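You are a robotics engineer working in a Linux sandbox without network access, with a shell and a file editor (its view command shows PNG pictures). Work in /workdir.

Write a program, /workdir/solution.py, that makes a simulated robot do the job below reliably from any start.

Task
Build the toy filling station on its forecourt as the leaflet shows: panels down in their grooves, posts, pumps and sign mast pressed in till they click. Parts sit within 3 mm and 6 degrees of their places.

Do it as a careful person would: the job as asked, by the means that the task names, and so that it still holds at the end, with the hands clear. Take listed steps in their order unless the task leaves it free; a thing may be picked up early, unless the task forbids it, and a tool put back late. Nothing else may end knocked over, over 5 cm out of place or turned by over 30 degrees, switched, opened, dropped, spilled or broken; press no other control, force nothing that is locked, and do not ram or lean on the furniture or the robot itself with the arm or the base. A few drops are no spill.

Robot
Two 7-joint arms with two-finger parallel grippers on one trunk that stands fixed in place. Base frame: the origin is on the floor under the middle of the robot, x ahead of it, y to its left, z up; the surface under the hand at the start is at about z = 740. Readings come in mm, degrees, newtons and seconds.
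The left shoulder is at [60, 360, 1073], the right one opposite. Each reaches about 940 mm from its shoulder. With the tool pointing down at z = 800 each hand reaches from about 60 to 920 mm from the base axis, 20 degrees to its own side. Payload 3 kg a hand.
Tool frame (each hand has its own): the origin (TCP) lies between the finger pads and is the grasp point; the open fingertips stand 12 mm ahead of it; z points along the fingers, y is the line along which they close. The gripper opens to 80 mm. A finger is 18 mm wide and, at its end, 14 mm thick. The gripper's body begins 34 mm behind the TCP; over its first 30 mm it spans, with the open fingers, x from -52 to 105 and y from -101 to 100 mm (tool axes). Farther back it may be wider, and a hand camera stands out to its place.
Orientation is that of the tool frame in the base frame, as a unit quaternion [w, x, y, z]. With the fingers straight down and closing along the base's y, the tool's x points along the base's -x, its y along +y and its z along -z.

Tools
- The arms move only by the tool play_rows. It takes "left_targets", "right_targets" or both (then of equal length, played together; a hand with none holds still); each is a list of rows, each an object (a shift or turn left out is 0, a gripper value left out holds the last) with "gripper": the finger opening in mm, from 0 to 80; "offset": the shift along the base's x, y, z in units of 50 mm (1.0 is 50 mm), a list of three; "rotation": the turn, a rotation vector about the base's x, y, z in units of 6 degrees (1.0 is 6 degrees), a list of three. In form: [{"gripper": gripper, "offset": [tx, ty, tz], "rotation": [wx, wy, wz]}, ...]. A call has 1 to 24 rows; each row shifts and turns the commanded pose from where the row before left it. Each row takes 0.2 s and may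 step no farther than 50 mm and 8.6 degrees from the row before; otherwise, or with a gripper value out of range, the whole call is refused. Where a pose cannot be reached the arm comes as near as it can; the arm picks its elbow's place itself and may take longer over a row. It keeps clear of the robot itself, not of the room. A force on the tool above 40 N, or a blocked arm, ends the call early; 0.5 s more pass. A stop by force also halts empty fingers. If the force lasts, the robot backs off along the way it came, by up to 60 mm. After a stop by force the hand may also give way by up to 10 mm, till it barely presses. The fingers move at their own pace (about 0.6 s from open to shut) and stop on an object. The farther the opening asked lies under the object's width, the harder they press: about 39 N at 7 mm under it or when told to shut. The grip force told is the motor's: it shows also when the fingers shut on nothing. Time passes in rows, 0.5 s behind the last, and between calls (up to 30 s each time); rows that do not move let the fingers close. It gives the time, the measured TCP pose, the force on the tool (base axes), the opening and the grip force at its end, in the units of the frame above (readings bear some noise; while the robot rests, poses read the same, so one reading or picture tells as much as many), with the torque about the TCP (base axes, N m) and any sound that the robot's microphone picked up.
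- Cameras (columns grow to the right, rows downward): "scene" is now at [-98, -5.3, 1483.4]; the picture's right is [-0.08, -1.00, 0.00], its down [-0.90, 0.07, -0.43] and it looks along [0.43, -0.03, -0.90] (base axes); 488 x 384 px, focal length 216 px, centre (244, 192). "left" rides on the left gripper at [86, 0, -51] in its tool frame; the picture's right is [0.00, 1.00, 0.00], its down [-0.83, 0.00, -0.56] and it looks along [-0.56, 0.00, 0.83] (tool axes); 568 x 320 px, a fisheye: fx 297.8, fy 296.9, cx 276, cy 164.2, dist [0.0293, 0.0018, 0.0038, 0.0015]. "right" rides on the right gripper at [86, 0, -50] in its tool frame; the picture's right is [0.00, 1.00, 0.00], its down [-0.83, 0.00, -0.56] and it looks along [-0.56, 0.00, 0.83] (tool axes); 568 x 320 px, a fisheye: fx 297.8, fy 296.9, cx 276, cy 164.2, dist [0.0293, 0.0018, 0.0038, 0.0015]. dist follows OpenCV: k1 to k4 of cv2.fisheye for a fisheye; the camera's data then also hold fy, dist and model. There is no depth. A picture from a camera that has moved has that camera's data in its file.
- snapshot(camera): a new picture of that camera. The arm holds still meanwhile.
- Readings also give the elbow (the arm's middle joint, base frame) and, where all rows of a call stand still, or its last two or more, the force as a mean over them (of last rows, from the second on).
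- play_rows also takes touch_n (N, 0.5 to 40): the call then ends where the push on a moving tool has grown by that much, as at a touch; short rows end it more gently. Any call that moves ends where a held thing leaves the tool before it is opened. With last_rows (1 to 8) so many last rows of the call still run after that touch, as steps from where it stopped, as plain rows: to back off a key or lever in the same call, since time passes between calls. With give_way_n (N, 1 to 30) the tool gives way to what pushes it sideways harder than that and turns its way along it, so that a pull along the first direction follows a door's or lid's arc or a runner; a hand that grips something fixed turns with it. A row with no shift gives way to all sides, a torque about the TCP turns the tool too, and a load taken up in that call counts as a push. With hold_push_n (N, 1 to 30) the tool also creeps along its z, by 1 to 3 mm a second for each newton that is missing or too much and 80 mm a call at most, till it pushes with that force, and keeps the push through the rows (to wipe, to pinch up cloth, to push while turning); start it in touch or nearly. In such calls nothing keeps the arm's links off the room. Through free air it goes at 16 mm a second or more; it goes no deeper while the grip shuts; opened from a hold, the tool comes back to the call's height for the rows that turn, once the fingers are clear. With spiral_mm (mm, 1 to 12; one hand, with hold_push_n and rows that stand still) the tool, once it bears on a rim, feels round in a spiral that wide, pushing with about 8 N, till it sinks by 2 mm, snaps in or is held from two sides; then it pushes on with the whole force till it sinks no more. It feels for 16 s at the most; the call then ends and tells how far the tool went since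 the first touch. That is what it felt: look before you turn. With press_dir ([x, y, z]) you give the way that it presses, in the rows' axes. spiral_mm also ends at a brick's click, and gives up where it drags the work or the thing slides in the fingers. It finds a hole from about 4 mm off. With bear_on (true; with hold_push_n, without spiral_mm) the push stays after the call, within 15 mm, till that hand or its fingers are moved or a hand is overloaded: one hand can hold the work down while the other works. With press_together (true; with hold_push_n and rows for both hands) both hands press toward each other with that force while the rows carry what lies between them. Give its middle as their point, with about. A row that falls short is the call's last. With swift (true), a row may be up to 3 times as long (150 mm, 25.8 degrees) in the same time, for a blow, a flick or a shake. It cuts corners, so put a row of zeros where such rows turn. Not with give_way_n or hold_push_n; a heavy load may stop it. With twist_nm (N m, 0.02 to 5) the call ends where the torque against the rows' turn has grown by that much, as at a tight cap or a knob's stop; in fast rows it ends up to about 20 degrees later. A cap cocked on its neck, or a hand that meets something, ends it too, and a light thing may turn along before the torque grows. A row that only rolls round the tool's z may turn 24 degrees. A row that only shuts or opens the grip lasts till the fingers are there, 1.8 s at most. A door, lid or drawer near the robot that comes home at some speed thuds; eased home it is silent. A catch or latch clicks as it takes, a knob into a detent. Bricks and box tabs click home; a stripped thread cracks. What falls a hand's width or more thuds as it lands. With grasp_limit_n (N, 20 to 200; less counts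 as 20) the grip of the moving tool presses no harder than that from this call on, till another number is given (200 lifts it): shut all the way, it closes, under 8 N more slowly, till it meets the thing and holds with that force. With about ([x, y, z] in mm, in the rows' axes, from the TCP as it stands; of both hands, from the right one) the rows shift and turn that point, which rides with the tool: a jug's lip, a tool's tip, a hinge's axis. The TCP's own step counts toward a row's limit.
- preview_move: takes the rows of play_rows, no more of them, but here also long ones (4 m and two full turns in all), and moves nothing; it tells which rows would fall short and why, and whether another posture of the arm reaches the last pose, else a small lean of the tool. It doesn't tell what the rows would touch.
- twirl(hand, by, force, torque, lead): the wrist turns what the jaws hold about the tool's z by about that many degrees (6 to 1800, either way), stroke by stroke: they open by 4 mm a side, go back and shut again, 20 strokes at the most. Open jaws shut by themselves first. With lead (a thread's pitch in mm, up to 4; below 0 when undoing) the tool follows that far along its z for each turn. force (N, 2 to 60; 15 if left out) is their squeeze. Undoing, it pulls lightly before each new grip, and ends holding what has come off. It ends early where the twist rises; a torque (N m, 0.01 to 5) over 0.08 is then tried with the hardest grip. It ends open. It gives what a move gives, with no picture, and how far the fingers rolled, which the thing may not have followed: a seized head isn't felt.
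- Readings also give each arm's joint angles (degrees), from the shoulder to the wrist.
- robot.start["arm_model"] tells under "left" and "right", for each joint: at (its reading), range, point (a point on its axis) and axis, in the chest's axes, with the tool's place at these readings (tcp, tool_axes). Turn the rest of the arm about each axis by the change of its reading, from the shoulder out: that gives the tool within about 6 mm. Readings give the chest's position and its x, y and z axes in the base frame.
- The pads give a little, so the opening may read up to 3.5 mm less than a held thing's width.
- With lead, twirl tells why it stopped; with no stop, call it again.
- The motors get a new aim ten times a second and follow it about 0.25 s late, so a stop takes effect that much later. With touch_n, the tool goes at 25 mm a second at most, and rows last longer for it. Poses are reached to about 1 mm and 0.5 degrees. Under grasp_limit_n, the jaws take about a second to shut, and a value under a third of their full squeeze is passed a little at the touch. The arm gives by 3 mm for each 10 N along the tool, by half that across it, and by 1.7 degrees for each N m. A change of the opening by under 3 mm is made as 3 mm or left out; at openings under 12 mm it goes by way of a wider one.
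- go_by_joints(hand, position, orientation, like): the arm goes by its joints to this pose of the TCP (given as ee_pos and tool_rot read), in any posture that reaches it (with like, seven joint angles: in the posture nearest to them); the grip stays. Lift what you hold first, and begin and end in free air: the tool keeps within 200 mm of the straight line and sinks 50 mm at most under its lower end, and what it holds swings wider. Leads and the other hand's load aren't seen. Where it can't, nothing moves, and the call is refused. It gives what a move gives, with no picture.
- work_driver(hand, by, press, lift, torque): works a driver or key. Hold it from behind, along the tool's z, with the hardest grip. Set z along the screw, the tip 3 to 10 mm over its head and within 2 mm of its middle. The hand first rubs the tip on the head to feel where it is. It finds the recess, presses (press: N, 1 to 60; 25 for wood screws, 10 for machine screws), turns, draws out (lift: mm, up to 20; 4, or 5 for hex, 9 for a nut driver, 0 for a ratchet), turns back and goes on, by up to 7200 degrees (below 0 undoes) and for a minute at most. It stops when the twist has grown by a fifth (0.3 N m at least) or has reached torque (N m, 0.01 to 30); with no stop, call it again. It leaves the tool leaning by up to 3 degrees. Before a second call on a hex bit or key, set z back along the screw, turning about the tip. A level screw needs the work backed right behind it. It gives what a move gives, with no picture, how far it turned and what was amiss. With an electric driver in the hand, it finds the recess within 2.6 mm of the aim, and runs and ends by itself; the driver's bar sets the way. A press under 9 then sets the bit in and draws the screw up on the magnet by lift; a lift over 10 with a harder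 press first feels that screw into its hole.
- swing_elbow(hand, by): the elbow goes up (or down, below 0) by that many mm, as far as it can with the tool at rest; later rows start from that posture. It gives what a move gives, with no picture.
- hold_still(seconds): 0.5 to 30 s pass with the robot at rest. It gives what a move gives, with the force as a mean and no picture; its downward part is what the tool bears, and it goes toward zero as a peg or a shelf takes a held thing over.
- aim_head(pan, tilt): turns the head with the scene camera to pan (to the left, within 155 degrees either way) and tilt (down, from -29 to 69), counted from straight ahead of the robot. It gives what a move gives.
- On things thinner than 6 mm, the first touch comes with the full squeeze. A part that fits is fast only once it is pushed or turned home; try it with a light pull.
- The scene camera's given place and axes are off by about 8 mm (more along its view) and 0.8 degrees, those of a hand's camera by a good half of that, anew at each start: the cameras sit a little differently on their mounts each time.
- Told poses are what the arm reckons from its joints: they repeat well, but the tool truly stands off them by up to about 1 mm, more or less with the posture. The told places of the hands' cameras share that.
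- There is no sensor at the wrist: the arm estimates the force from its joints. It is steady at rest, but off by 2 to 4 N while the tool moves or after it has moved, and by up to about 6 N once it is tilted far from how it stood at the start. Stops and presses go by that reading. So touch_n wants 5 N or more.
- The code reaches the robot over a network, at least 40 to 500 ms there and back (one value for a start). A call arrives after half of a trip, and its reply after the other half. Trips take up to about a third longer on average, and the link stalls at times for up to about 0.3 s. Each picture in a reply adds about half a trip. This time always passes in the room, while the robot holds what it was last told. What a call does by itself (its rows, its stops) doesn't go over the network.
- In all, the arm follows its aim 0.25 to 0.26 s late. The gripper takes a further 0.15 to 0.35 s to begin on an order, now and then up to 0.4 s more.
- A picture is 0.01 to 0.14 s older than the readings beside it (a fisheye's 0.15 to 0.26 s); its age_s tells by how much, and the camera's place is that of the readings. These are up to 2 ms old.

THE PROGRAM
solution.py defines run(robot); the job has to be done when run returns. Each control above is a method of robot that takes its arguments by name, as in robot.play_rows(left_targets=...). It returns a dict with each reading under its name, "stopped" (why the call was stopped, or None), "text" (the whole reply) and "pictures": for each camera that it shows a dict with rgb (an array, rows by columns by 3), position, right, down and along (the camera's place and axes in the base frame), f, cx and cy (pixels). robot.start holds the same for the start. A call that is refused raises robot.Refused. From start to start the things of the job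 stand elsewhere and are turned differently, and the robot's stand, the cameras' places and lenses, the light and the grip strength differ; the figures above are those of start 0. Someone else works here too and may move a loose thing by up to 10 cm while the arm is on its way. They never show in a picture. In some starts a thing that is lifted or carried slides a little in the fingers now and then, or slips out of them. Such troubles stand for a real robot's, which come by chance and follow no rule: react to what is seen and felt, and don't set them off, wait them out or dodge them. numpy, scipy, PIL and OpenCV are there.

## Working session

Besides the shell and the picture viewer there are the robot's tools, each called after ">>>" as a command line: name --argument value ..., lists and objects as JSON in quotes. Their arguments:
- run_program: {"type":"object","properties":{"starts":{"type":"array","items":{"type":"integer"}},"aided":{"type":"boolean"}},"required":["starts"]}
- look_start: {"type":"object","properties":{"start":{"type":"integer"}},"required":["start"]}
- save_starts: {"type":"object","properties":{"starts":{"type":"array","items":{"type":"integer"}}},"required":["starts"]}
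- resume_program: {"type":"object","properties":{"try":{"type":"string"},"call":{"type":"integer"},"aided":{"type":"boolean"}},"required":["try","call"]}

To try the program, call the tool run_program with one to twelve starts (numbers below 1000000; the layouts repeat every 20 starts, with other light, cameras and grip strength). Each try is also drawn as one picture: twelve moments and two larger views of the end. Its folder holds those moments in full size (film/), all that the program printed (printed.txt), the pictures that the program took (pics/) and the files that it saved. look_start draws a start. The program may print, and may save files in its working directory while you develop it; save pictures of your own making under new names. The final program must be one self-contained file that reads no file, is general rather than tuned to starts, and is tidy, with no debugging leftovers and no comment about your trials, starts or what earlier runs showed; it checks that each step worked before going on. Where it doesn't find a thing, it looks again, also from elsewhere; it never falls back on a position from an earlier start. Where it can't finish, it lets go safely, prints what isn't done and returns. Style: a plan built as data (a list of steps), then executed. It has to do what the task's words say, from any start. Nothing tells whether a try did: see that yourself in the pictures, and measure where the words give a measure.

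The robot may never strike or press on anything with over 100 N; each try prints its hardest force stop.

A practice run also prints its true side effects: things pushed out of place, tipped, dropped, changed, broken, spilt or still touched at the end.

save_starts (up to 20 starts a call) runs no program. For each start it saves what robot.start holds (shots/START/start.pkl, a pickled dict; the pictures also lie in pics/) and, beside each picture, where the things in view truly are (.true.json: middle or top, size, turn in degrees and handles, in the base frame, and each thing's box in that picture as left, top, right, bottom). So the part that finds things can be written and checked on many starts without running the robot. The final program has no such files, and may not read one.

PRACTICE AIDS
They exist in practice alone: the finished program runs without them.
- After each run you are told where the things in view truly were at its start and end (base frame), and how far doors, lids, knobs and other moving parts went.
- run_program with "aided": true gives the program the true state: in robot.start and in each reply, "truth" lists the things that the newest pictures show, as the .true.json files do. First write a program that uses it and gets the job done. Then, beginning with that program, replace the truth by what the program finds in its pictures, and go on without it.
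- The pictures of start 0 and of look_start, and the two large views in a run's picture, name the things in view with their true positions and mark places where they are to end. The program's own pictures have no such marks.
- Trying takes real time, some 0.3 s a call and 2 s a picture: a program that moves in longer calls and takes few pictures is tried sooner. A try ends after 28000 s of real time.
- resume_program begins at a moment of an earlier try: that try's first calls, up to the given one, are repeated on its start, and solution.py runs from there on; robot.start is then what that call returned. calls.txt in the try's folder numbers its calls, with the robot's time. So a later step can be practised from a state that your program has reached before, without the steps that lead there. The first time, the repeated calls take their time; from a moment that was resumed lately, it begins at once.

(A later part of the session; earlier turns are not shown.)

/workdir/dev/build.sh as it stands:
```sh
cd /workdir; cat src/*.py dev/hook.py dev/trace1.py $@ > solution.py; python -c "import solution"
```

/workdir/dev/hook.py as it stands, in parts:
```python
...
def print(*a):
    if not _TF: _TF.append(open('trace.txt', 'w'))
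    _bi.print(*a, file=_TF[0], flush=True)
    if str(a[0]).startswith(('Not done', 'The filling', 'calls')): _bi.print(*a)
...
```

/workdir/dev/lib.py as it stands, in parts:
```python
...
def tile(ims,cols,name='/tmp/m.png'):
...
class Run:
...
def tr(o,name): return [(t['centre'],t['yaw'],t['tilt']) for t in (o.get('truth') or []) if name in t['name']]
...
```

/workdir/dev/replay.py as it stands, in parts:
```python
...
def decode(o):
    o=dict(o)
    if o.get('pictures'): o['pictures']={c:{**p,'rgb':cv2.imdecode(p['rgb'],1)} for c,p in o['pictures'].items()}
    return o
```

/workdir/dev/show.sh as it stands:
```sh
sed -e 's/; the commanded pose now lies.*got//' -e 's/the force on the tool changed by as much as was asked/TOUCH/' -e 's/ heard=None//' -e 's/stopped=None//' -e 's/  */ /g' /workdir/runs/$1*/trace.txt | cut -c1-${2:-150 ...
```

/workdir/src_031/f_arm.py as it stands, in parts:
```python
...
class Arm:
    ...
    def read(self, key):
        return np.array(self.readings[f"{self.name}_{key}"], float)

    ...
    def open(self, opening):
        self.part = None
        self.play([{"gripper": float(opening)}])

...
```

```bash
cd /workdir && python dev/judge.py 034; sh dev/show.sh 034_start321 150 | grep -v "push h\|vantage\|snap\|held\|sits" | head -50
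```

```text
034_start321 BAD 1.4mm(roof) yaw 1 tilt 0(post 1) snaps 5 pops 0
== post 3 233.1
 [0] NO ROUTE
 [0] drag l w0.0 at[ -5. -26. 31.] lean0 yaw-20 c0.1+1.4 [ 41.41 154.55 0. ] [724. 193. 761.]
 [4] play_rows stopped=stopped in row 9 (left hand): TOUCH
 [10] LOST post 3 placed=False
 [16] refit_lying post 3 0.74 v=2 n=7 [723. 196. 761.] err 1 tilt 95/99 d=262
 [16] NO ROUTE
 [16] drag l w0.0 at[ -4. -24. 33.] lean0 yaw-20 c0.1+1.6 [ 41.41 154.55 0. ] [723. 196. 761.]
 [20] play_rows stopped=stopped in row 7 (left hand): TOUCH
 [26] LOST post 3 placed=False
 [32] refit_lying post 3 0.72 v=2 n=7 [724. 197. 762.] err 1 tilt 94/98 d=261
 [32] NO ROUTE
 [32] drag l w0.0 at[ -5. -24. 33.] lean0 yaw-20 c0.1+1.8 [ 41.41 154.55 0. ] [724. 197. 762.]
 [36] play_rows stopped=stopped in row 8 (left hand): TOUCH
 [42] LOST post 3 placed=False
 [48] refit_lying post 3 0.76 v=2 n=7 [724. 197. 761.] err 1 tilt 98/98 d=263
 [48] route 1.0s l w16.0 at[ 0. -9. 12.] lean2 yaw-80 c0.5+1.7 -> r w16.0 at[ 0. 0. 59.] lean20 yaw-1 c2.8+0.0 meet [ 684. -130. 926.]
 [58] route 0.6s -> r w16.0 at[ 0. 0. 59.] lean20 yaw-1 c2.8+0.0 meet [ 684. -130. 926.]
 [73] route 0.4s -> r w16.0 at[ 0. 1. 59.] lean20 yaw89 c3.0+0.0 
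== post 4 463.5
 [110] route 0.9s l w16.0 at[ 0. 0. 59.] lean1 yaw-90 c0.1+0.0 -> l w16.0 at[ 0. 0. 59.] lean0 yaw-90 c0.2+0.0 
== yellow wall 515.6
 [147] route 0.3s l w4.0 at[ 0. 0. 60.] lean0 yaw-91 c0.3+0.0 -> l w4.0 at[ 0. 0. 60.] lean0 yaw-90 c0.4+0.6 
== blue window 562.2
 [183] route 0.3s l w4.0 at[ 0. 0. 60.] lean10 yaw-90 c0.4+0.0 -> l w4.0 at[ 0. 0. 60.] lean10 yaw180 c0.5+0.0 
== red door 616.2
 [224] route 0.3s l w4.0 at[ 0. 0. 60.] lean3 yaw-90 c0.1+0.0 -> l w4.0 at[ 0. 0. 60.] lean0 yaw-91 c0.1+0.5 
== roof 660.3
 [257] route 1.4s r w15.9 at[-2. 0. 25.] lean20 yaw72 c1.5+0.1 -> r w15.9 at[-2. 0. 25.] lean20 yaw90 c3.5+0.1 
 [262] refit_lying red pump 0.65 v=1 n=5 [ 664. -256. 759.] err 4 tilt 90/90 d=241
 [269] route 0.3s -> r w15.9 at[-2. 0. 24.] lean20 yaw90 c3.2+0.2 
== sign mast 706.9
 [289] route 5.5s l w13.5 at[ 0. -10. 6.] lean1 yaw-1 c1.5+1.4 -> r w39.8 at[ 0. -1. 79.] lean10 yaw180 c0.6+0.0 meet [ 684. -130. 933.]
 [301] route 2.6s -> r w39.8 at[ 0. -1. 79.] lean10 yaw180 c0.6+0.0 meet [ 684. -130. 933.]
 [327] refit_forecourt left 0.94 [-0.75 1.25 0.5 0.2 0.4 0.13]
 [327] refit_forecourt right 0.74 [-0.57 1.69 0.89 0.25 -0.05 0.08]
 [343] refit_forecourt right 0.82 [-0.47 1.46 0.76 0.33 -0.12 0. ]
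== red pump 799.8
 [343] route 5.0s r w27.9 at[0. 8. 9.] lean11 yaw91 c1.2+0.0 -> l w19.8 at[-1. 0. 48.] lean10 yaw90 c1.9+1.2 meet [ 684. -130. 932.]
 [355] route 1.2s -> l w19.8 at[-1. 0. 48.] lean10 yaw90 c1.9+1.2 meet [ 684. -130. 932.]
== green pump 880.4
 [393] route 2.5s r w63.4 at[-0. -8. 22.] lean0 yaw83 c3.2+0.0 -> l w27.9 at[ 0. 1. 48.] lean20 yaw-0 c2.0+1.0 meet [ 684. -130. 933.]
 [405] route 1.3s -> l w27.9 at[ 0. 1. 48.] lean20 yaw-0 c2.0+1.0 meet [ 684. -130. 933.]
 [423] go_by_joints left True [726. -46. 984.] elbow [ 290. 235.1 1268. ]
 [430] refit_forecourt right 0.88 [ 0.1 1.54 0.79 -0. -0.07 -0.02]
 [430] refit_forecourt left 0.70 [-0.62 0.9 1.21 0.05 0.29 0.02]
 [449] refit_forecourt right 0.91 [ 0.48 1.72 0.84 0.06 -0.12 0.08]
 [449] refit_forecourt left 0.82 [-0.24 1.41 1.18 0.21 0.28 0.11]
== ramp 971.3
 [449] route 0.9s r w63.6 at[27. 0. 17.] lean1 yaw8 c0.4+0.0 -> r w63.6 at[27. 0. 17.] lean1 yaw90 c0.4+0.1 
```

```bash
cd /workdir && cp -r src src_034 && sed "s/^DROP_P = .*/DROP_P = {'post': 0.15, 'yellow': 0.7, 'blue': 0.5, 'red': 0.3, '*': 0.1}/" dev/drop.py > /tmp/drop2.py && sh dev/build.sh /tmp/drop2.py && python -c "import solution"
```

```text
(no output)
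```

>>> run_program --starts '[341,361,342,348,350,358,351,355]' --aided true

```text
start 341: the program ran to its end; ended at 840 s after 581 calls; force stops 0; side effects: none; picture: runs/035_start341/film.png
truly, at the start (base frame, mm): red door panel middle [700.0, 250.0, 782.0], turned -90.0 degrees; blue window panel middle [700.0, 350.0, 782.0], turned -90.0 degrees; yellow wall panel middle [785.0, 250.0, 782.0], turned -90.0 degrees; red shop roof middle [591.0, -345.0, 762.0], turned 72.0 degrees; black toy ramp middle [704.0, -189.0, 758.0], turned -172.0 degrees; grooved post middle [610.0, 225.0, 792.0], turned -90.0 degrees; grooved post middle [610.0, 280.0, 792.0], turned -90.0 degrees; grooved post middle [610.0, 335.0, 792.0], turned -90.0 degrees; grooved post middle [610.0, 390.0, 792.0], turned -90.0 degrees; red toy fuel pump middle [665.0, -253.0, 758.0], turned -180.0 degrees; green toy fuel pump middle [784.0, -137.0, 758.0], turned -97.0 degrees; yellow sign mast middle [668.0, -110.0, 755.0], turned 91.0 degrees; filling station kit board middle [690.0, 20.0, 752.0], turned -90.0 degrees; toy forecourt middle [705.0, 34.0, 755.0], turned -90.0 degrees; filling station leaflet middle [999.0, 100.0, 873.0], turned -86.0 degrees
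truly, at the end (base frame, mm): red door panel middle [709.0, 106.0, 796.0], turned -90.0 degrees; blue window panel middle [746.0, 141.0, 797.0], turned -180.0 degrees; yellow wall panel middle [781.0, 105.0, 796.0], turned -90.0 degrees; red shop roof middle [746.0, 105.0, 846.0], turned 90.0 degrees; black toy ramp middle [663.0, -104.0, 758.0], turned -90.0 degrees; grooved post middle [782.0, 69.0, 796.0], turned -89.0 degrees; grooved post middle [710.0, 141.0, 796.0], turned -89.0 degrees; grooved post middle [710.0, 69.0, 796.0], turned -90.0 degrees; red toy fuel pump middle [728.0, 9.0, 784.0], turned -90.0 degrees; green toy fuel pump middle [727.0, -47.0, 784.0], turned -89.0 degrees; yellow sign mast middle [777.0, -47.0, 805.0], turned 90.0 degrees
The filling station is built.
calls 581 cpu 56 wall 1336

start 361: the program ran to its end; ended at 1121 s after 705 calls; force stops 0; side effects: none; picture: runs/035_start361/film.png
truly, at the start (base frame, mm): red door panel middle [700.0, 250.0, 782.0], turned -90.0 degrees; blue window panel middle [700.0, 350.0, 782.0], turned -90.0 degrees; yellow wall panel middle [785.0, 250.0, 782.0], turned -90.0 degrees; red shop roof middle [591.0, -345.0, 762.0], turned 72.0 degrees; black toy ramp middle [704.0, -189.0, 758.0], turned -172.0 degrees; grooved post middle [610.0, 225.0, 792.0], turned -90.0 degrees; grooved post middle [610.0, 280.0, 792.0], turned -90.0 degrees; grooved post middle [610.0, 335.0, 792.0], turned -90.0 degrees; grooved post middle [610.0, 390.0, 792.0], turned -90.0 degrees; red toy fuel pump middle [665.0, -253.0, 758.0], turned -180.0 degrees; green toy fuel pump middle [785.0, -136.0, 758.0], turned -97.0 degrees; yellow sign mast middle [668.0, -109.0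, 755.0], turned 91.0 degrees; blue lead middle [620.0, 735.0, 742.0]; blue plug middle [737.0, 712.0, 746.0], turned -90.0 degrees; blue plug middle [737.0, 758.0, 746.0], turned -90.0 degrees; filling station kit board middle [690.0, 20.0, 752.0], turned -90.0 degrees
truly, at the end (base frame, mm): red door panel middle [709.0, 106.0, 796.0], turned -90.0 degrees; blue window panel middle [745.0, 142.0, 796.0], turned 179.0 degrees; yellow wall panel middle [781.0, 106.0, 796.0], turned -90.0 degrees; red shop roof middle [746.0, 106.0, 846.0], turned -90.0 degrees; black toy ramp middle [663.0, -103.0, 758.0], turned -90.0 degrees; grooved post middle [781.0, 70.0, 796.0], turned -90.0 degrees; grooved post middle [709.0, 142.0, 796.0], turned -90.0 degrees; grooved post middle [709.0, 70.0, 796.0], turned -90.0 degrees; red toy fuel pump middle [727.0, 10.0, 784.0], turned -91.0 degrees; green toy fuel pump middle [727.0, -46.0, 784.0], turned -90.0 degrees; yellow sign mast middle [777.0, -46.0, 805.0], turned 90.0 degrees
The filling station is built.
calls 705 cpu 135 wall 1681

start 342: the program ran to its end; ended at 7379 s after 2901 calls; force stops 0; side effects: none; picture: runs/035_start342/film.png
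truly, at the start (base frame, mm): red door panel middle [600.0, 250.0, 782.0], turned -90.0 degrees; blue window panel middle [600.0, 350.0, 782.0], turned -90.0 degrees; yellow wall panel middle [685.0, 250.0, 782.0], turned -90.0 degrees; red shop roof middle [704.0, -347.0, 762.0], turned -56.0 degrees; black toy ramp middle [426.0, -217.0, 758.0], turned 99.0 degrees; grooved post middle [510.0, 225.0, 792.0], turned -90.0 degrees; grooved post middle [510.0, 280.0, 792.0], turned -90.0 degrees; grooved post middle [510.0, 335.0, 792.0], turned -90.0 degrees; grooved post middle [510.0, 390.0, 792.0], turned -90.0 degrees; red toy fuel pump middle [549.0, -252.0, 758.0], turned -44.0 degrees; green toy fuel pump middle [549.0, -152.0, 758.0], turned -178.0 degrees; yellow sign mast middle [658.0, -243.0, 755.0], turned -175.0 degrees; toy forecourt middle [605.0, 34.0, 755.0], turned -90.0 degrees; filling station kit board middle [590.0, 20.0, 752.0], turned -90.0 degrees
truly, at the end (base frame, mm): red door panel middle [610.0, 106.0, 796.0], turned -90.0 degrees; blue window panel middle [469.0, 35.0, 750.0], turned -86.0 degrees; yellow wall panel middle [682.0, 105.0, 796.0], turned -90.0 degrees; red shop roof middle [646.0, 105.0, 846.0], turned -90.0 degrees; black toy ramp middle [564.0, -103.0, 758.0], turned -90.0 degrees; grooved post middle [682.0, 142.0, 796.0], turned -90.0 degrees; grooved post middle [682.0, 70.0, 796.0], turned -90.0 degrees; grooved post middle [461.0, 58.0, 760.0], turned 19.0 degrees; grooved post middle [610.0, 70.0, 796.0], turned -90.0 degrees; red toy fuel pump middle [628.0, 10.0, 784.0], turned -90.0 degrees; green toy fuel pump middle [628.0, -46.0, 784.0], turned -90.0 degrees; yellow sign mast middle [678.0,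 -46.0, 805.0], turned 90.0 degrees; blue lead middle [521.0, 735.0, 742.0]; blue plug middle [637.0, 712.0, 746.0], turned -90.0 degrees
Not done: post 3, blue window
calls 2901 cpu 2091 wall 7296

start 348: the program ran to its end; ended at 949 s after 621 calls; force stops 0; side effects: none; picture: runs/035_start348/film.png
truly, at the start (base frame, mm): red door panel middle [600.0, 250.0, 782.0], turned -90.0 degrees; blue window panel middle [600.0, 350.0, 782.0], turned -90.0 degrees; yellow wall panel middle [685.0, 250.0, 782.0], turned -90.0 degrees; red shop roof middle [440.0, -286.0, 762.0], turned 178.0 degrees; black toy ramp middle [563.0, -172.0, 758.0], turned -144.0 degrees; grooved post middle [510.0, 225.0, 792.0], turned -90.0 degrees; grooved post middle [510.0, 280.0, 792.0], turned -90.0 degrees; grooved post middle [510.0, 335.0, 792.0], turned -90.0 degrees; grooved post middle [510.0, 390.0, 792.0], turned -90.0 degrees; red toy fuel pump middle [421.0, 83.0, 758.0], turned 48.0 degrees; green toy fuel pump middle [489.0, -161.0, 758.0], turned -99.0 degrees; yellow sign mast middle [483.0, -59.0, 755.0], turned -27.0 degrees; toy forecourt middle [605.0, 34.0, 755.0], turned -90.0 degrees; filling station kit board middle [590.0, 20.0, 752.0], turned -90.0 degrees; filling station leaflet middle [885.0, 79.0, 873.0], turned -87.0 degrees
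truly, at the end (base frame, mm): red door panel middle [610.0, 107.0, 796.0], turned -90.0 degrees; blue window panel middle [646.0, 143.0, 796.0], turned 0.0 degrees; yellow wall panel middle [681.0, 106.0, 796.0], turned -90.0 degrees; red shop roof middle [646.0, 106.0, 846.0], turned 90.0 degrees; black toy ramp middle [564.0, -102.0, 758.0], turned -90.0 degrees; grooved post middle [682.0, 142.0, 796.0], turned -90.0 degrees; grooved post middle [682.0, 70.0, 796.0], turned -90.0 degrees; grooved post middle [610.0, 142.0, 796.0], turned -90.0 degrees; grooved post middle [610.0, 70.0, 796.0], turned -90.0 degrees; red toy fuel pump middle [628.0, 10.0, 784.0], turned 90.0 degrees; green toy fuel pump middle [628.0, -46.0, 784.0], turned -90.0 degrees; yellow sign mast middle [678.0, -46.0, 805.0], turned -90.0 degrees; blue lead middle [521.0, 735.0, 742.0]
The filling station is built.
calls 621 cpu 89 wall 1544

start 350: the program ran to its end; ended at 1535 s after 844 calls; force stops 0; side effects: none; picture: runs/035_start350/film.png
truly, at the start (base frame, mm): red door panel middle [600.0, 250.0, 782.0], turned -90.0 degrees; blue window panel middle [600.0, 350.0, 782.0], turned -90.0 degrees; yellow wall panel middle [685.0, 250.0, 782.0], turned -90.0 degrees; red shop roof middle [695.0, -398.0, 762.0], turned 155.0 degrees; black toy ramp middle [570.0, -204.0, 758.0], turned 24.0 degrees; grooved post middle [510.0, 225.0, 792.0], turned -90.0 degrees; grooved post middle [510.0, 280.0, 792.0], turned -90.0 degrees; grooved post middle [510.0, 335.0, 792.0], turned -90.0 degrees; grooved post middle [510.0, 390.0, 792.0], turned -90.0 degrees; red toy fuel pump middle [484.0, -136.0, 758.0], turned -96.0 degrees; green toy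 fuel pump middle [544.0, -136.0, 758.0], turned 131.0 degrees; yellow sign mast middle [717.0, -250.0, 755.0], turned -102.0 degrees; toy forecourt middle [605.0, 34.0, 755.0], turned -90.0 degrees; filling station kit board middle [590.0, 20.0, 752.0], turned -90.0 degrees
truly, at the end (base frame, mm): red door panel middle [610.0, 105.0, 796.0], turned -90.0 degrees; blue window panel middle [645.0, 141.0, 796.0], turned 0.0 degrees; yellow wall panel middle [684.0, 196.0, 782.0], turned -92.0 degrees; red shop roof middle [646.0, 105.0, 846.0], turned 90.0 degrees; black toy ramp middle [564.0, -104.0, 758.0], turned -91.0 degrees; grooved post middle [682.0, 141.0, 796.0], turned -90.0 degrees; grooved post middle [682.0, 69.0, 796.0], turned -90.0 degrees; grooved post middle [610.0, 141.0, 796.0], turned -90.0 degrees; grooved post middle [610.0, 69.0, 796.0], turned -90.0 degrees; red toy fuel pump middle [628.0, 9.0, 784.0], turned 90.0 degrees; green toy fuel pump middle [628.0, -47.0, 784.0], turned -90.0 degrees; yellow sign mast middle [678.0, -47.0, 805.0], turned -90.0 degrees; blue lead middle [521.0, 735.0, 742.0]
Not done: yellow wall
calls 844 cpu 264 wall 2253

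start 358: the program ran to its end; ended at 1133 s after 654 calls; force stops 0; side effects: none; picture: runs/035_start358/film.png
truly, at the start (base frame, mm): red door panel middle [450.0, 300.0, 782.0], turned -90.0 degrees; blue window panel middle [450.0, 400.0, 782.0], turned -90.0 degrees; yellow wall panel middle [535.0, 300.0, 782.0], turned -90.0 degrees; red shop roof middle [460.0, -331.0, 762.0], turned 120.0 degrees; black toy ramp middle [431.0, -88.0, 758.0], turned 71.0 degrees; grooved post middle [360.0, 275.0, 792.0], turned -90.0 degrees; grooved post middle [360.0, 330.0, 792.0], turned -90.0 degrees; grooved post middle [360.0, 385.0, 792.0], turned -90.0 degrees; grooved post middle [360.0, 440.0, 792.0], turned -90.0 degrees; red toy fuel pump middle [352.0, -120.0, 758.0], turned -105.0 degrees; green toy fuel pump middle [284.0, -175.0, 758.0], turned 38.0 degrees; yellow sign mast middle [566.0, -191.0, 755.0], turned -94.0 degrees; filling station leaflet middle [770.0, 65.0, 873.0], turned -100.0 degrees; toy forecourt middle [455.0, 84.0, 755.0], turned -90.0 degrees; red t-shirt middle [733.0, 552.0, 772.0], its own corners (two of the hem, then the upper outer ends) [[654.0, 547.0, 741.0], [726.0, 556.0, 741.0], [782.0, 453.0, 741.0], [678.0, 628.0, 741.0]], the middle of its top edge [816.0, 530.0, 745.0], 20% lying open; filling station kit board middle [440.0, 70.0, 752.0], turned -90.0 degrees
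truly, at the end (base frame, mm): red door panel middle [460.0, 156.0, 796.0], turned -90.0 degrees; blue window panel middle [496.0, 192.0, 796.0], turned 180.0 degrees; yellow wall panel middle [532.0, 156.0, 796.0], turned -90.0 degrees; red shop roof middle [496.0, 156.0, 846.0], turned 90.0 degrees; black toy ramp middle [413.0, -53.0, 758.0], turned -90.0 degrees; grooved post middle [531.0, 192.0, 796.0], turned -90.0 degrees; grooved post middle [531.0, 120.0, 796.0], turned -90.0 degrees; grooved post middle [459.0, 192.0, 796.0], turned -90.0 degrees; grooved post middle [459.0, 120.0, 796.0], turned -90.0 degrees; red toy fuel pump middle [477.0, 60.0, 784.0], turned -89.0 degrees; green toy fuel pump middle [477.0, 4.0, 784.0], turned -90.0 degrees; yellow sign mast middle [527.0, 4.0, 805.0], turned -90.0 degrees; blue plug middle [487.0, 762.0, 746.0], turned -90.0 degrees; red t-shirt middle [733.0, 552.0, 772.0], its own corners (two of the hem, then the upper outer ends) [[654.0, 547.0, 741.0], [726.0, 556.0, 741.0], [782.0, 453.0, 741.0], [678.0, 628.0, 741.0]], the middle of its top edge [816.0, 530.0, 745.0], 20% lying open; blue lead middle [370.0, 785.0, 742.0]; blue plug middle [487.0, 808.0, 746.0], turned -90.0 degrees
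The filling station is built.
calls 654 cpu 121 wall 1699

start 351: the program ran to its end; ended at 1208 s after 764 calls; force stops 0; side effects: none; picture: runs/035_start351/film.png
truly, at the start (base frame, mm): red door panel middle [600.0, 200.0, 782.0], turned -90.0 degrees; blue window panel middle [600.0, 300.0, 782.0], turned -90.0 degrees; yellow wall panel middle [685.0, 200.0, 782.0], turned -90.0 degrees; red shop roof middle [552.0, -452.0, 762.0], turned -170.0 degrees; black toy ramp middle [633.0, -248.0, 758.0], turned 131.0 degrees; grooved post middle [510.0, 175.0, 792.0], turned -90.0 degrees; grooved post middle [510.0, 230.0, 792.0], turned -90.0 degrees; grooved post middle [510.0, 285.0, 792.0], turned -90.0 degrees; grooved post middle [510.0, 340.0, 792.0], turned -90.0 degrees; red toy fuel pump middle [437.0, -313.0, 758.0], turned 123.0 degrees; green toy fuel pump middle [452.0, -77.0, 758.0], turned 103.0 degrees; yellow sign mast middle [527.0, -275.0, 755.0], turned 130.0 degrees; toy forecourt middle [605.0, -16.0, 755.0], turned -90.0 degrees; filling station kit board middle [590.0, -30.0, 752.0], turned -90.0 degrees; filling station leaflet middle [923.0, 37.0, 873.0], turned -90.0 degrees; red t-shirt middle [883.0, 452.0, 772.0], its own corners (two of the hem, then the upper outer ends) [[804.0, 447.0, 741.0], [876.0, 456.0, 741.0], [932.0, 353.0, 741.0], [828.0, 528.0, 741.0]], the middle of its top edge [966.0, 430.0, 745.0], 20% lying open
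truly, at the end (base frame, mm): red door panel middle [609.0, 55.0, 796.0], turned -90.0 degrees; blue window panel middle [645.0, 91.0, 796.0], turned -180.0 degrees; yellow wall panel middle [682.0, 56.0, 796.0], turned -90.0 degrees; red shop roof middle [646.0, 55.0, 846.0], turned -90.0 degrees; black toy ramp middle [564.0, -153.0, 758.0], turned -90.0 degrees; grooved post middle [682.0, 92.0, 796.0], turned -90.0 degrees; grooved post middle [682.0, 20.0, 796.0], turned -90.0 degrees; grooved post middle [610.0, 92.0, 796.0], turned -90.0 degrees; grooved post middle [610.0, 20.0, 796.0], turned -89.0 degrees; red toy fuel pump middle [628.0, -40.0, 784.0], turned -90.0 degrees; green toy fuel pump middle [628.0, -96.0, 784.0], turned 91.0 degrees; yellow sign mast middle [678.0, -96.0, 805.0], turned 90.0 degrees; blue lead middle [520.0, 685.0, 742.0]
The filling station is built.
calls 764 cpu 151 wall 1882

start 355: the program ran to its end; ended at 1450 s after 780 calls; force stops 0; side effects: none; picture: runs/035_start355/film.png
truly, at the start (base frame, mm): red door panel middle [600.0, 250.0, 782.0], turned -90.0 degrees; blue window panel middle [600.0, 350.0, 782.0], turned -90.0 degrees; yellow wall panel middle [685.0, 250.0, 782.0], turned -90.0 degrees; red shop roof middle [652.0, -404.0, 762.0], turned 40.0 degrees; black toy ramp middle [464.0, -34.0, 758.0], turned 23.0 degrees; grooved post middle [510.0, 225.0, 792.0], turned -90.0 degrees; grooved post middle [510.0, 280.0, 792.0], turned -90.0 degrees; grooved post middle [510.0, 335.0, 792.0], turned -90.0 degrees; grooved post middle [510.0, 390.0, 792.0], turned -90.0 degrees; red toy fuel pump middle [433.0, -276.0, 758.0], turned -11.0 degrees; green toy fuel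 pump middle [575.0, -186.0, 758.0], turned -16.0 degrees; yellow sign mast middle [644.0, -165.0, 755.0], turned 142.0 degrees; toy forecourt middle [605.0, 34.0, 755.0], turned -90.0 degrees; filling station kit board middle [590.0, 20.0, 752.0], turned -90.0 degrees
truly, at the end (base frame, mm): red door panel middle [610.0, 107.0, 796.0], turned -90.0 degrees; blue window panel middle [646.0, 143.0, 796.0], turned 0.0 degrees; yellow wall panel middle [682.0, 106.0, 796.0], turned -90.0 degrees; red shop roof middle [646.0, 107.0, 846.0], turned 90.0 degrees; black toy ramp middle [563.0, -103.0, 758.0], turned -90.0 degrees; grooved post middle [682.0, 143.0, 796.0], turned -90.0 degrees; grooved post middle [682.0, 71.0, 796.0], turned -90.0 degrees; grooved post middle [610.0, 143.0, 796.0], turned -90.0 degrees; grooved post middle [610.0, 71.0, 796.0], turned -90.0 degrees; red toy fuel pump middle [628.0, 11.0, 784.0], turned -90.0 degrees; green toy fuel pump middle [627.0, -45.0, 784.0], turned -90.0 degrees; yellow sign mast middle [677.0, -45.0, 805.0], turned 90.0 degrees; blue lead middle [520.0, 735.0, 742.0]; blue plug middle [637.0, 712.0, 746.0], turned -90.0 degrees
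The filling station is built.
calls 780 cpu 176 wall 2145
```

```bash
cd /workdir && python dev/judge.py 035; python dev/brief.py 035 | cut -c1-260
```

```text
035_start341 OK  1.7mm(red door) yaw 1 tilt 0(post 1) snaps 7 pops 0
035_start342 BAD 999.0mm(post 3) yaw 86 tilt 90(blue window) snaps 6 pops 0
035_start348 OK  1.4mm(ramp) yaw 0 tilt 0(post 1) snaps 7 pops 0
035_start350 BAD 92.5mm(yellow wall) yaw 2 tilt 0(post 1) snaps 7 pops 0
035_start351 OK  1.3mm(blue window) yaw 1 tilt 0(post 1) snaps 7 pops 0
035_start355 OK  1.3mm(ramp) yaw 0 tilt 0(post 1) snaps 8 pops 1
035_start358 OK  1.4mm(roof) yaw 1 tilt 0(post 1) snaps 7 pops 0
035_start361 OK  1.4mm(roof) yaw 1 tilt 0(post 1) snaps 7 pops 0
# 035_start341 The filling station is built. | calls 581 cpu 56 wall 1336
   survey: insp 0.88 e1 (looks 0, stops 0)
   post 1: DROP@80 (looks 1, stops 0)
# 035_start342 Not done: post 3, blue window | calls 2901 cpu 2091 wall 7296
   survey: insp 0.66 e1 (looks 0, stops 0)
   post 3: DROP@140; it slipped out of the fingers; insp 0.34 e56 x39; insp 0.76 e2 x35; drag@155 x10; the fingers did not get hold of it x16; detour@224 x6; FAILED (looks 0, stops 0)
   post 4: insp 0.38 e9 x14; lost blue window placed=False@724; insp 0.62 e89 x2 (looks 1, stops 0)
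   blue window: the fingers did not get hold of it x23; insp 0.57 e1 x65; detour@1153 x7; insp 0.64 e2 x23; FAILED (looks 0, stops 0)
   red door: insp 0.54 e1 x4; lost blue window placed=False@2618; insp 0.63 e1 (looks 1, stops 0)
   red pump: insp 0.82 e2 (looks 3, stops 0)
# 035_start348 The filling station is built. | calls 621 cpu 89 wall 1544
   survey: insp 0.84 e1 x3 (looks 0, stops 0)
   sign mast:  (looks 3, stops 0)
   red pump: DROP@422; it slipped out of the fingers; insp 0.84 e1 (looks 2, stops 0)
   green pump: detour@487; insp 0.84 e1 (looks 2, stops 0)
   ramp: DROP@570; it slipped out of the fingers; insp 0.75 e1 (looks 1, stops 0)
# 035_start350 Not done: yellow wall | calls 844 cpu 264 wall 2253
   survey: insp 0.78 e1 (looks 0, stops 0)
   post 1: DROP@77 (looks 3, stops 0)
   post 4: DROP@215; it slipped out of the fingers; insp 0.77 e1 (looks 1, stops 0)
   yellow wall: DROP@267; it slipped out of the fingers; insp 0.07 e55 x14; detour@334 x6; insp 0.77 e1 x2; FAILED (looks 0, stops 0)
   sign mast:  (looks 3, stops 0)
   ramp:  (looks 3, stops 0)
# 035_start351 The filling station is built. | calls 764 cpu 151 wall 1882
   post 4: DROP@175; it slipped out of the fingers; insp 0.82 e1 (looks 2, stops 0)
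   yellow wall: DROP@237; it slipped out of the fingers; insp 0.44 e12; insp 0.62 e2 x2 (looks 1, stops 0)
   blue window: DROP@298; it slipped out of the fingers; insp 0.86 e1 (looks 1, stops 0)
   red door: DROP@357; it slipped out of the fingers; insp 0.92 e1 x2; detour@366 (looks 2, stops 0)
   roof: DROP@449; it slipped out of the fingers; insp 0.85 e1 (looks 1, stops 0)
   sign mast:  (looks 3, stops 0)
   red pump:  (looks 3, stops 0)
   green pump: DROP@632; it slipped out of the fingers; insp 0.74 e2 x2; detour@643 (looks 2, stops 0)
# 035_start355 The filling station is built. | calls 780 cpu 176 wall 2145
   survey: insp 0.72 e1 x4 (looks 0, stops 0)
   post 2: DROP@134; it slipped out of the fingers; insp 0.74 e1 (looks 1, stops 0)
   post 3: DROP@192; it slipped out of the fingers; insp 0.24 e52; insp 0.76 e2 (looks 1, stops 0)
   post 4: it slipped out of the fingers; insp 0.80 e1 (looks 1, stops 0)
   yellow wall: pop@309 (looks 2, stops 1)
   sign mast:  (looks 5, stops 0)
   red pump: DROP@535; it slipped out of the fingers; insp 0.71 e0 x2; detour@544 (looks 3, stops 0)
   ramp: it slipped out of the fingers; insp 0.68 e1 (looks 6, stops 0)
# 035_start358 The filling station is built. | calls 654 cpu 121 wall 1699
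   post 3: DROP@137; it slipped out of the fingers; insp 0.71 e3 (looks 1, stops 0)
   sign mast:  (looks 3, stops 0)
   red pump: DROP@418; it slipped out of the fingers; insp 0.79 e1 x3; detour@430 x2; the fingers did not get hold of it (looks 2, stops 0)
   green pump:  (looks 3, stops 0)
   ramp:  (looks 6, stops 0)
# 035_start361 The filling station is built. | calls 705 cpu 135 wall 1681
   survey: insp 0.89 e1 (looks 0, stops 0)
   post 2: it slipped out of the fingers; insp 0.76 e1 (looks 1, stops 0)
   post 4:  (looks 3, stops 0)
   yellow wall: DROP@249; it slipped out of the fingers; insp 0.30 e31; insp 0.91 e1 (looks 1, stops 0)
   roof: DROP@376; it slipped out of the fingers; insp 0.77 e1 (looks 1, stops 0)
   red pump: DROP@483; it slipped out of the fingers; insp 0.81 e0 x2; detour@492 (looks 3, stops 0)
   green pump: DROP@584; it slipped out of the fingers; insp 0.79 e2 (looks 2, stops 0)
   ramp: it slipped out of the fingers; insp 0.63 e2 (looks 1, stops 0)
```

```bash
cd /workdir && sh dev/show.sh 035_start342 150 | awk '/^== post 3/{on=1} on' | grep -v "push h\|vantage\|snap\|sits\|LOST" | head -60
```

```text
== post 3 222.6
 [129] route 0.6s l w16.0 at[ 0. 0. 59.] lean3 yaw-90 c0.1+0.0 -> l w16.0 at[ 0. 0. 59.] lean0 yaw-90 c0.0+0.0 
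 [134] refit_lying post 4 0.23 v=1 n=1 [507. 390. 792.] err 3 tilt 0/0 d=144
 [134] refit_lying post 4 0.62 v=1 n=5 [511. 390. 793.] err 1 tilt 0/0 d=143
 [140] FORCED DROP post 3
post 3: it slipped out of the fingers
 [149] refit_lying post 3 0.34 v=2 n=8 [512. 334. 792.] err 56 tilt 1/0 d=239
 [149] refit_lying post 3 0.36 v=2 n=7 [513. 334. 792.] err 56 tilt 3/0 d=240
 [155] refit_lying post 3 0.41 v=2 n=8 [514. 333. 792.] err 55 tilt 3/71 d=197
 [155] refit_lying post 3 0.76 v=2 n=7 [565. 336. 770.] err 2 tilt 69/71 d=228
 [155] NO ROUTE
 [155] drag l w0.0 at[30. 17. 45.] lean0 yaw-60 c0.1+0.0 [-5.18 19.32 0. ] [565. 336. 770.]
 [159] play_rows stopped=stopped in row 11 (left hand): TOUCH
 [167] refit_lying post 3 0.61 v=2 n=8 [438. 363. 757.] err 84 tilt 89/0 d=296
 [167] refit_lying post 3 0.66 v=2 n=7 [438. 363. 757.] err 84 tilt 89/0 d=296
 [167] route 2.8s l w16.0 at[ 0. -9. 12.] lean11 yaw-90 c1.2+0.0 -> r w16.0 at[ 0. 0. 59.] lean0 yaw90 c2.5+0.0 meet [ 586. -129. 920.]
 [170] refit_lying post 3 0.34 v=1 n=1 [437. 362. 757.] err 85 tilt 89/0 d=141
 [170] refit_lying post 3 0.45 v=1 n=5 [439. 367. 758.] err 82 tilt 90/0 d=139
post 3: the fingers did not get hold of it
 [182] refit_lying post 3 0.58 v=2 n=8 [437. 355. 756.] err 89 tilt 90/0 d=276
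 [182] refit_lying post 3 0.59 v=2 n=7 [437. 357. 756.] err 88 tilt 91/0 d=275
 [188] refit_lying post 3 0.62 v=2 n=7 [437. 357. 757.] err 87 tilt 91/0 d=232
 [188] route 1.7s l w16.0 at[ 0. -8. 18.] lean31 yaw-88 c3.2+1.3 -> r w16.0 at[ 0. 0. 59.] lean10 yaw-0 c3.8+0.0 meet [ 586. -129. 920.]
 [191] refit_lying post 3 0.42 v=1 n=1 [436. 357. 757.] err 88 tilt 91/0 d=150
 [191] refit_lying post 3 0.40 v=1 n=5 [436. 357. 757.] err 88 tilt 91/0 d=150
post 3: the fingers did not get hold of it
 [203] refit_lying post 3 0.57 v=2 n=8 [437. 358. 756.] err 87 tilt 91/0 d=275
 [203] refit_lying post 3 0.59 v=2 n=7 [437. 358. 756.] err 87 tilt 91/0 d=275
 [209] refit_lying post 3 0.65 v=2 n=7 [437. 357. 757.] err 88 tilt 91/0 d=233
 [209] route 1.6s l w16.0 at[ 0. -8. 18.] lean31 yaw-88 c5.2+1.2 -> r w16.0 at[ 0. 0. 59.] lean10 yaw180 c5.0+0.0 meet [ 586. -129. 920.]
 [212] refit_lying post 3 0.42 v=1 n=1 [436. 357. 757.] err 88 tilt 91/0 d=151
 [212] refit_lying post 3 0.48 v=1 n=5 [436. 361. 757.] err 87 tilt 91/0 d=150
post 3: the fingers did not get hold of it
 [224] refit_lying post 3 0.63 v=2 n=8 [437. 357. 757.] err 88 tilt 91/0 d=275
 [224] detour l w16.0 at[ 0. -11. 67.] lean12 yaw-90 c1.9+0.0 -> l w16.0 at[ 0. -11. 67.] lean10 yaw90 c2.0+0.0 [466.95 133.2 766.24]
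 [227] refit_lying post 3 0.36 v=1 n=1 [436. 357. 757.] err 88 tilt 91/0 d=138
 [227] refit_lying post 3 0.35 v=1 n=5 [436. 357. 757.] err 88 tilt 91/0 d=137
post 3: the fingers did not get hold of it
 [239] refit_lying post 3 0.59 v=2 n=8 [437. 358. 757.] err 87 tilt 91/0 d=275
 [239] refit_lying post 3 0.61 v=2 n=7 [437. 358. 757.] err 87 tilt 92/0 d=275
 [245] refit_lying post 3 0.65 v=2 n=7 [437. 358. 757.] err 87 tilt 91/0 d=232
 [245] route 2.1s l w16.0 at[ 0. -8. 18.] lean32 yaw-88 c7.3+0.9 -> r w16.0 at[ 0. 0. 59.] lean10 yaw90 c6.7+0.0 meet [ 586. -129. 920.]
 [248] refit_lying post 3 0.36 v=1 n=1 [436. 359. 757.] err 87 tilt 91/0 d=150
 [248] refit_lying post 3 0.39 v=1 n=5 [437. 362. 757.] err 85 tilt 91/0 d=149
post 3: the fingers did not get hold of it
 [260] refit_lying post 3 0.64 v=2 n=8 [437. 358. 757.] err 87 tilt 91/0 d=275
 [260] detour l w16.0 at[ 0. -6. 47.] lean4 yaw90 c2.9+0.6 -> l w16.0 at[ 0. -6. 47.] lean0 yaw-90 c1.3+0.1 [466.95 113.29 761.41]
 [263] refit_lying post 3 0.42 v=1 n=1 [437. 359. 756.] err 87 tilt 91/0 d=155
 [263] refit_lying post 3 0.46 v=1 n=5 [435. 356. 757.] err 89 tilt 91/0 d=153
post 3: the fingers did not get hold of it
 [275] refit_lying post 3 0.58 v=2 n=8 [437. 357. 757.] err 88 tilt 91/0 d=274
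 [275] refit_lying post 3 0.60 v=2 n=7 [437. 357. 757.] err 88 tilt 92/0 d=274
 [281] refit_lying post 3 0.63 v=2 n=7 [437. 357. 757.] err 88 tilt 92/0 d=232
 [281] route 1.8s l w16.0 at[ 0. -8. 17.] lean22 yaw-89 c8.3+1.8 -> r w16.0 at[ 0. 0. 59.] lean10 yaw-0 c7.8+0.0 meet [ 586. -129. 920.]
 [284] refit_lying post 3 0.36 v=1 n=1 [436. 357. 757.] err 88 tilt 92/0 d=153
 [284] refit_lying post 3 0.35 v=1 n=5 [436. 357. 758.] err 88 tilt 92/0 d=153
 [284] route 2.0s l w16.0 at[ 0. -8. 18.] lean32 yaw-88 c9.3+0.7 -> r w16.0 at[ 0. 0. 59.] lean10 yaw-0 c7.8+0.0 meet [ 586. -129. 920.]
 [287] refit_lying post 3 0.41 v=1 n=1 [436. 357. 757.] err 88 tilt 91/0 d=151
 [287] refit_lying post 3 0.43 v=1 n=5 [436. 357. 757.] err 88 tilt 91/0 d=151
post 3: the fingers did not get hold of it
```

```bash
cd /workdir && cat > /tmp/v.py <<'E'
exec(open('/workdir/dev/lib.py').read())
R=Run('035_start342')
print([i for i in R.snaps if 140<i<200])
ims=[]
for n in (149,155,164,167,170,182):
    m=max(i for i in R.snaps if i<=n)
    ims.append(np.ascontiguousarray(RP.decode(R.log[m][2])['pictures'][R.log[m][1]['camera']]['rgb'][::-1,::-1]))
    print(m,tr(R.log[m][2],'post'))
tile(ims,2)
E
python /tmp/v.py
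```

```text
[146, 149, 152, 155, 164, 167, 170, 179, 182, 185, 188, 191]
149 [([682.0, 142.0, 796.0], -90.0, 0), ([681.0, 70.0, 796.0], -90.0, 0), ([564.0, 337.0, 769.0], -101.0, 71), ([510.0, 390.0, 792.0], -90.0, 0)]
155 [([682.0, 142.0, 796.0], -90.0, 0), ([681.0, 70.0, 796.0], -90.0, 0), ([564.0, 337.0, 769.0], -101.0, 71), ([510.0, 390.0, 792.0], -90.0, 0)]
164 [([682.0, 142.0, 796.0], -90.0, 0), ([681.0, 70.0, 796.0], -90.0, 0), ([564.0, 337.0, 769.0], -100.0, 71), ([510.0, 390.0, 792.0], -90.0, 0)]
167 [([682.0, 142.0, 796.0], -90.0, 0), ([681.0, 70.0, 796.0], -90.0, 0), ([564.0, 337.0, 769.0], -100.0, 71), ([510.0, 390.0, 792.0], -90.0, 0)]
170 [([682.0, 142.0, 796.0], -90.0, 0), ([681.0, 70.0, 796.0], -90.0, 0), ([564.0, 337.0, 769.0], -100.0, 71), ([510.0, 390.0, 792.0], -90.0, 0)]
182 [([682.0, 142.0, 796.0], -90.0, 0), ([681.0, 70.0, 796.0], -90.0, 0), ([564.0, 337.0, 769.0], -100.0, 71), ([510.0, 390.0, 792.0], -90.0, 0)]
(972, 1144, 3)
```

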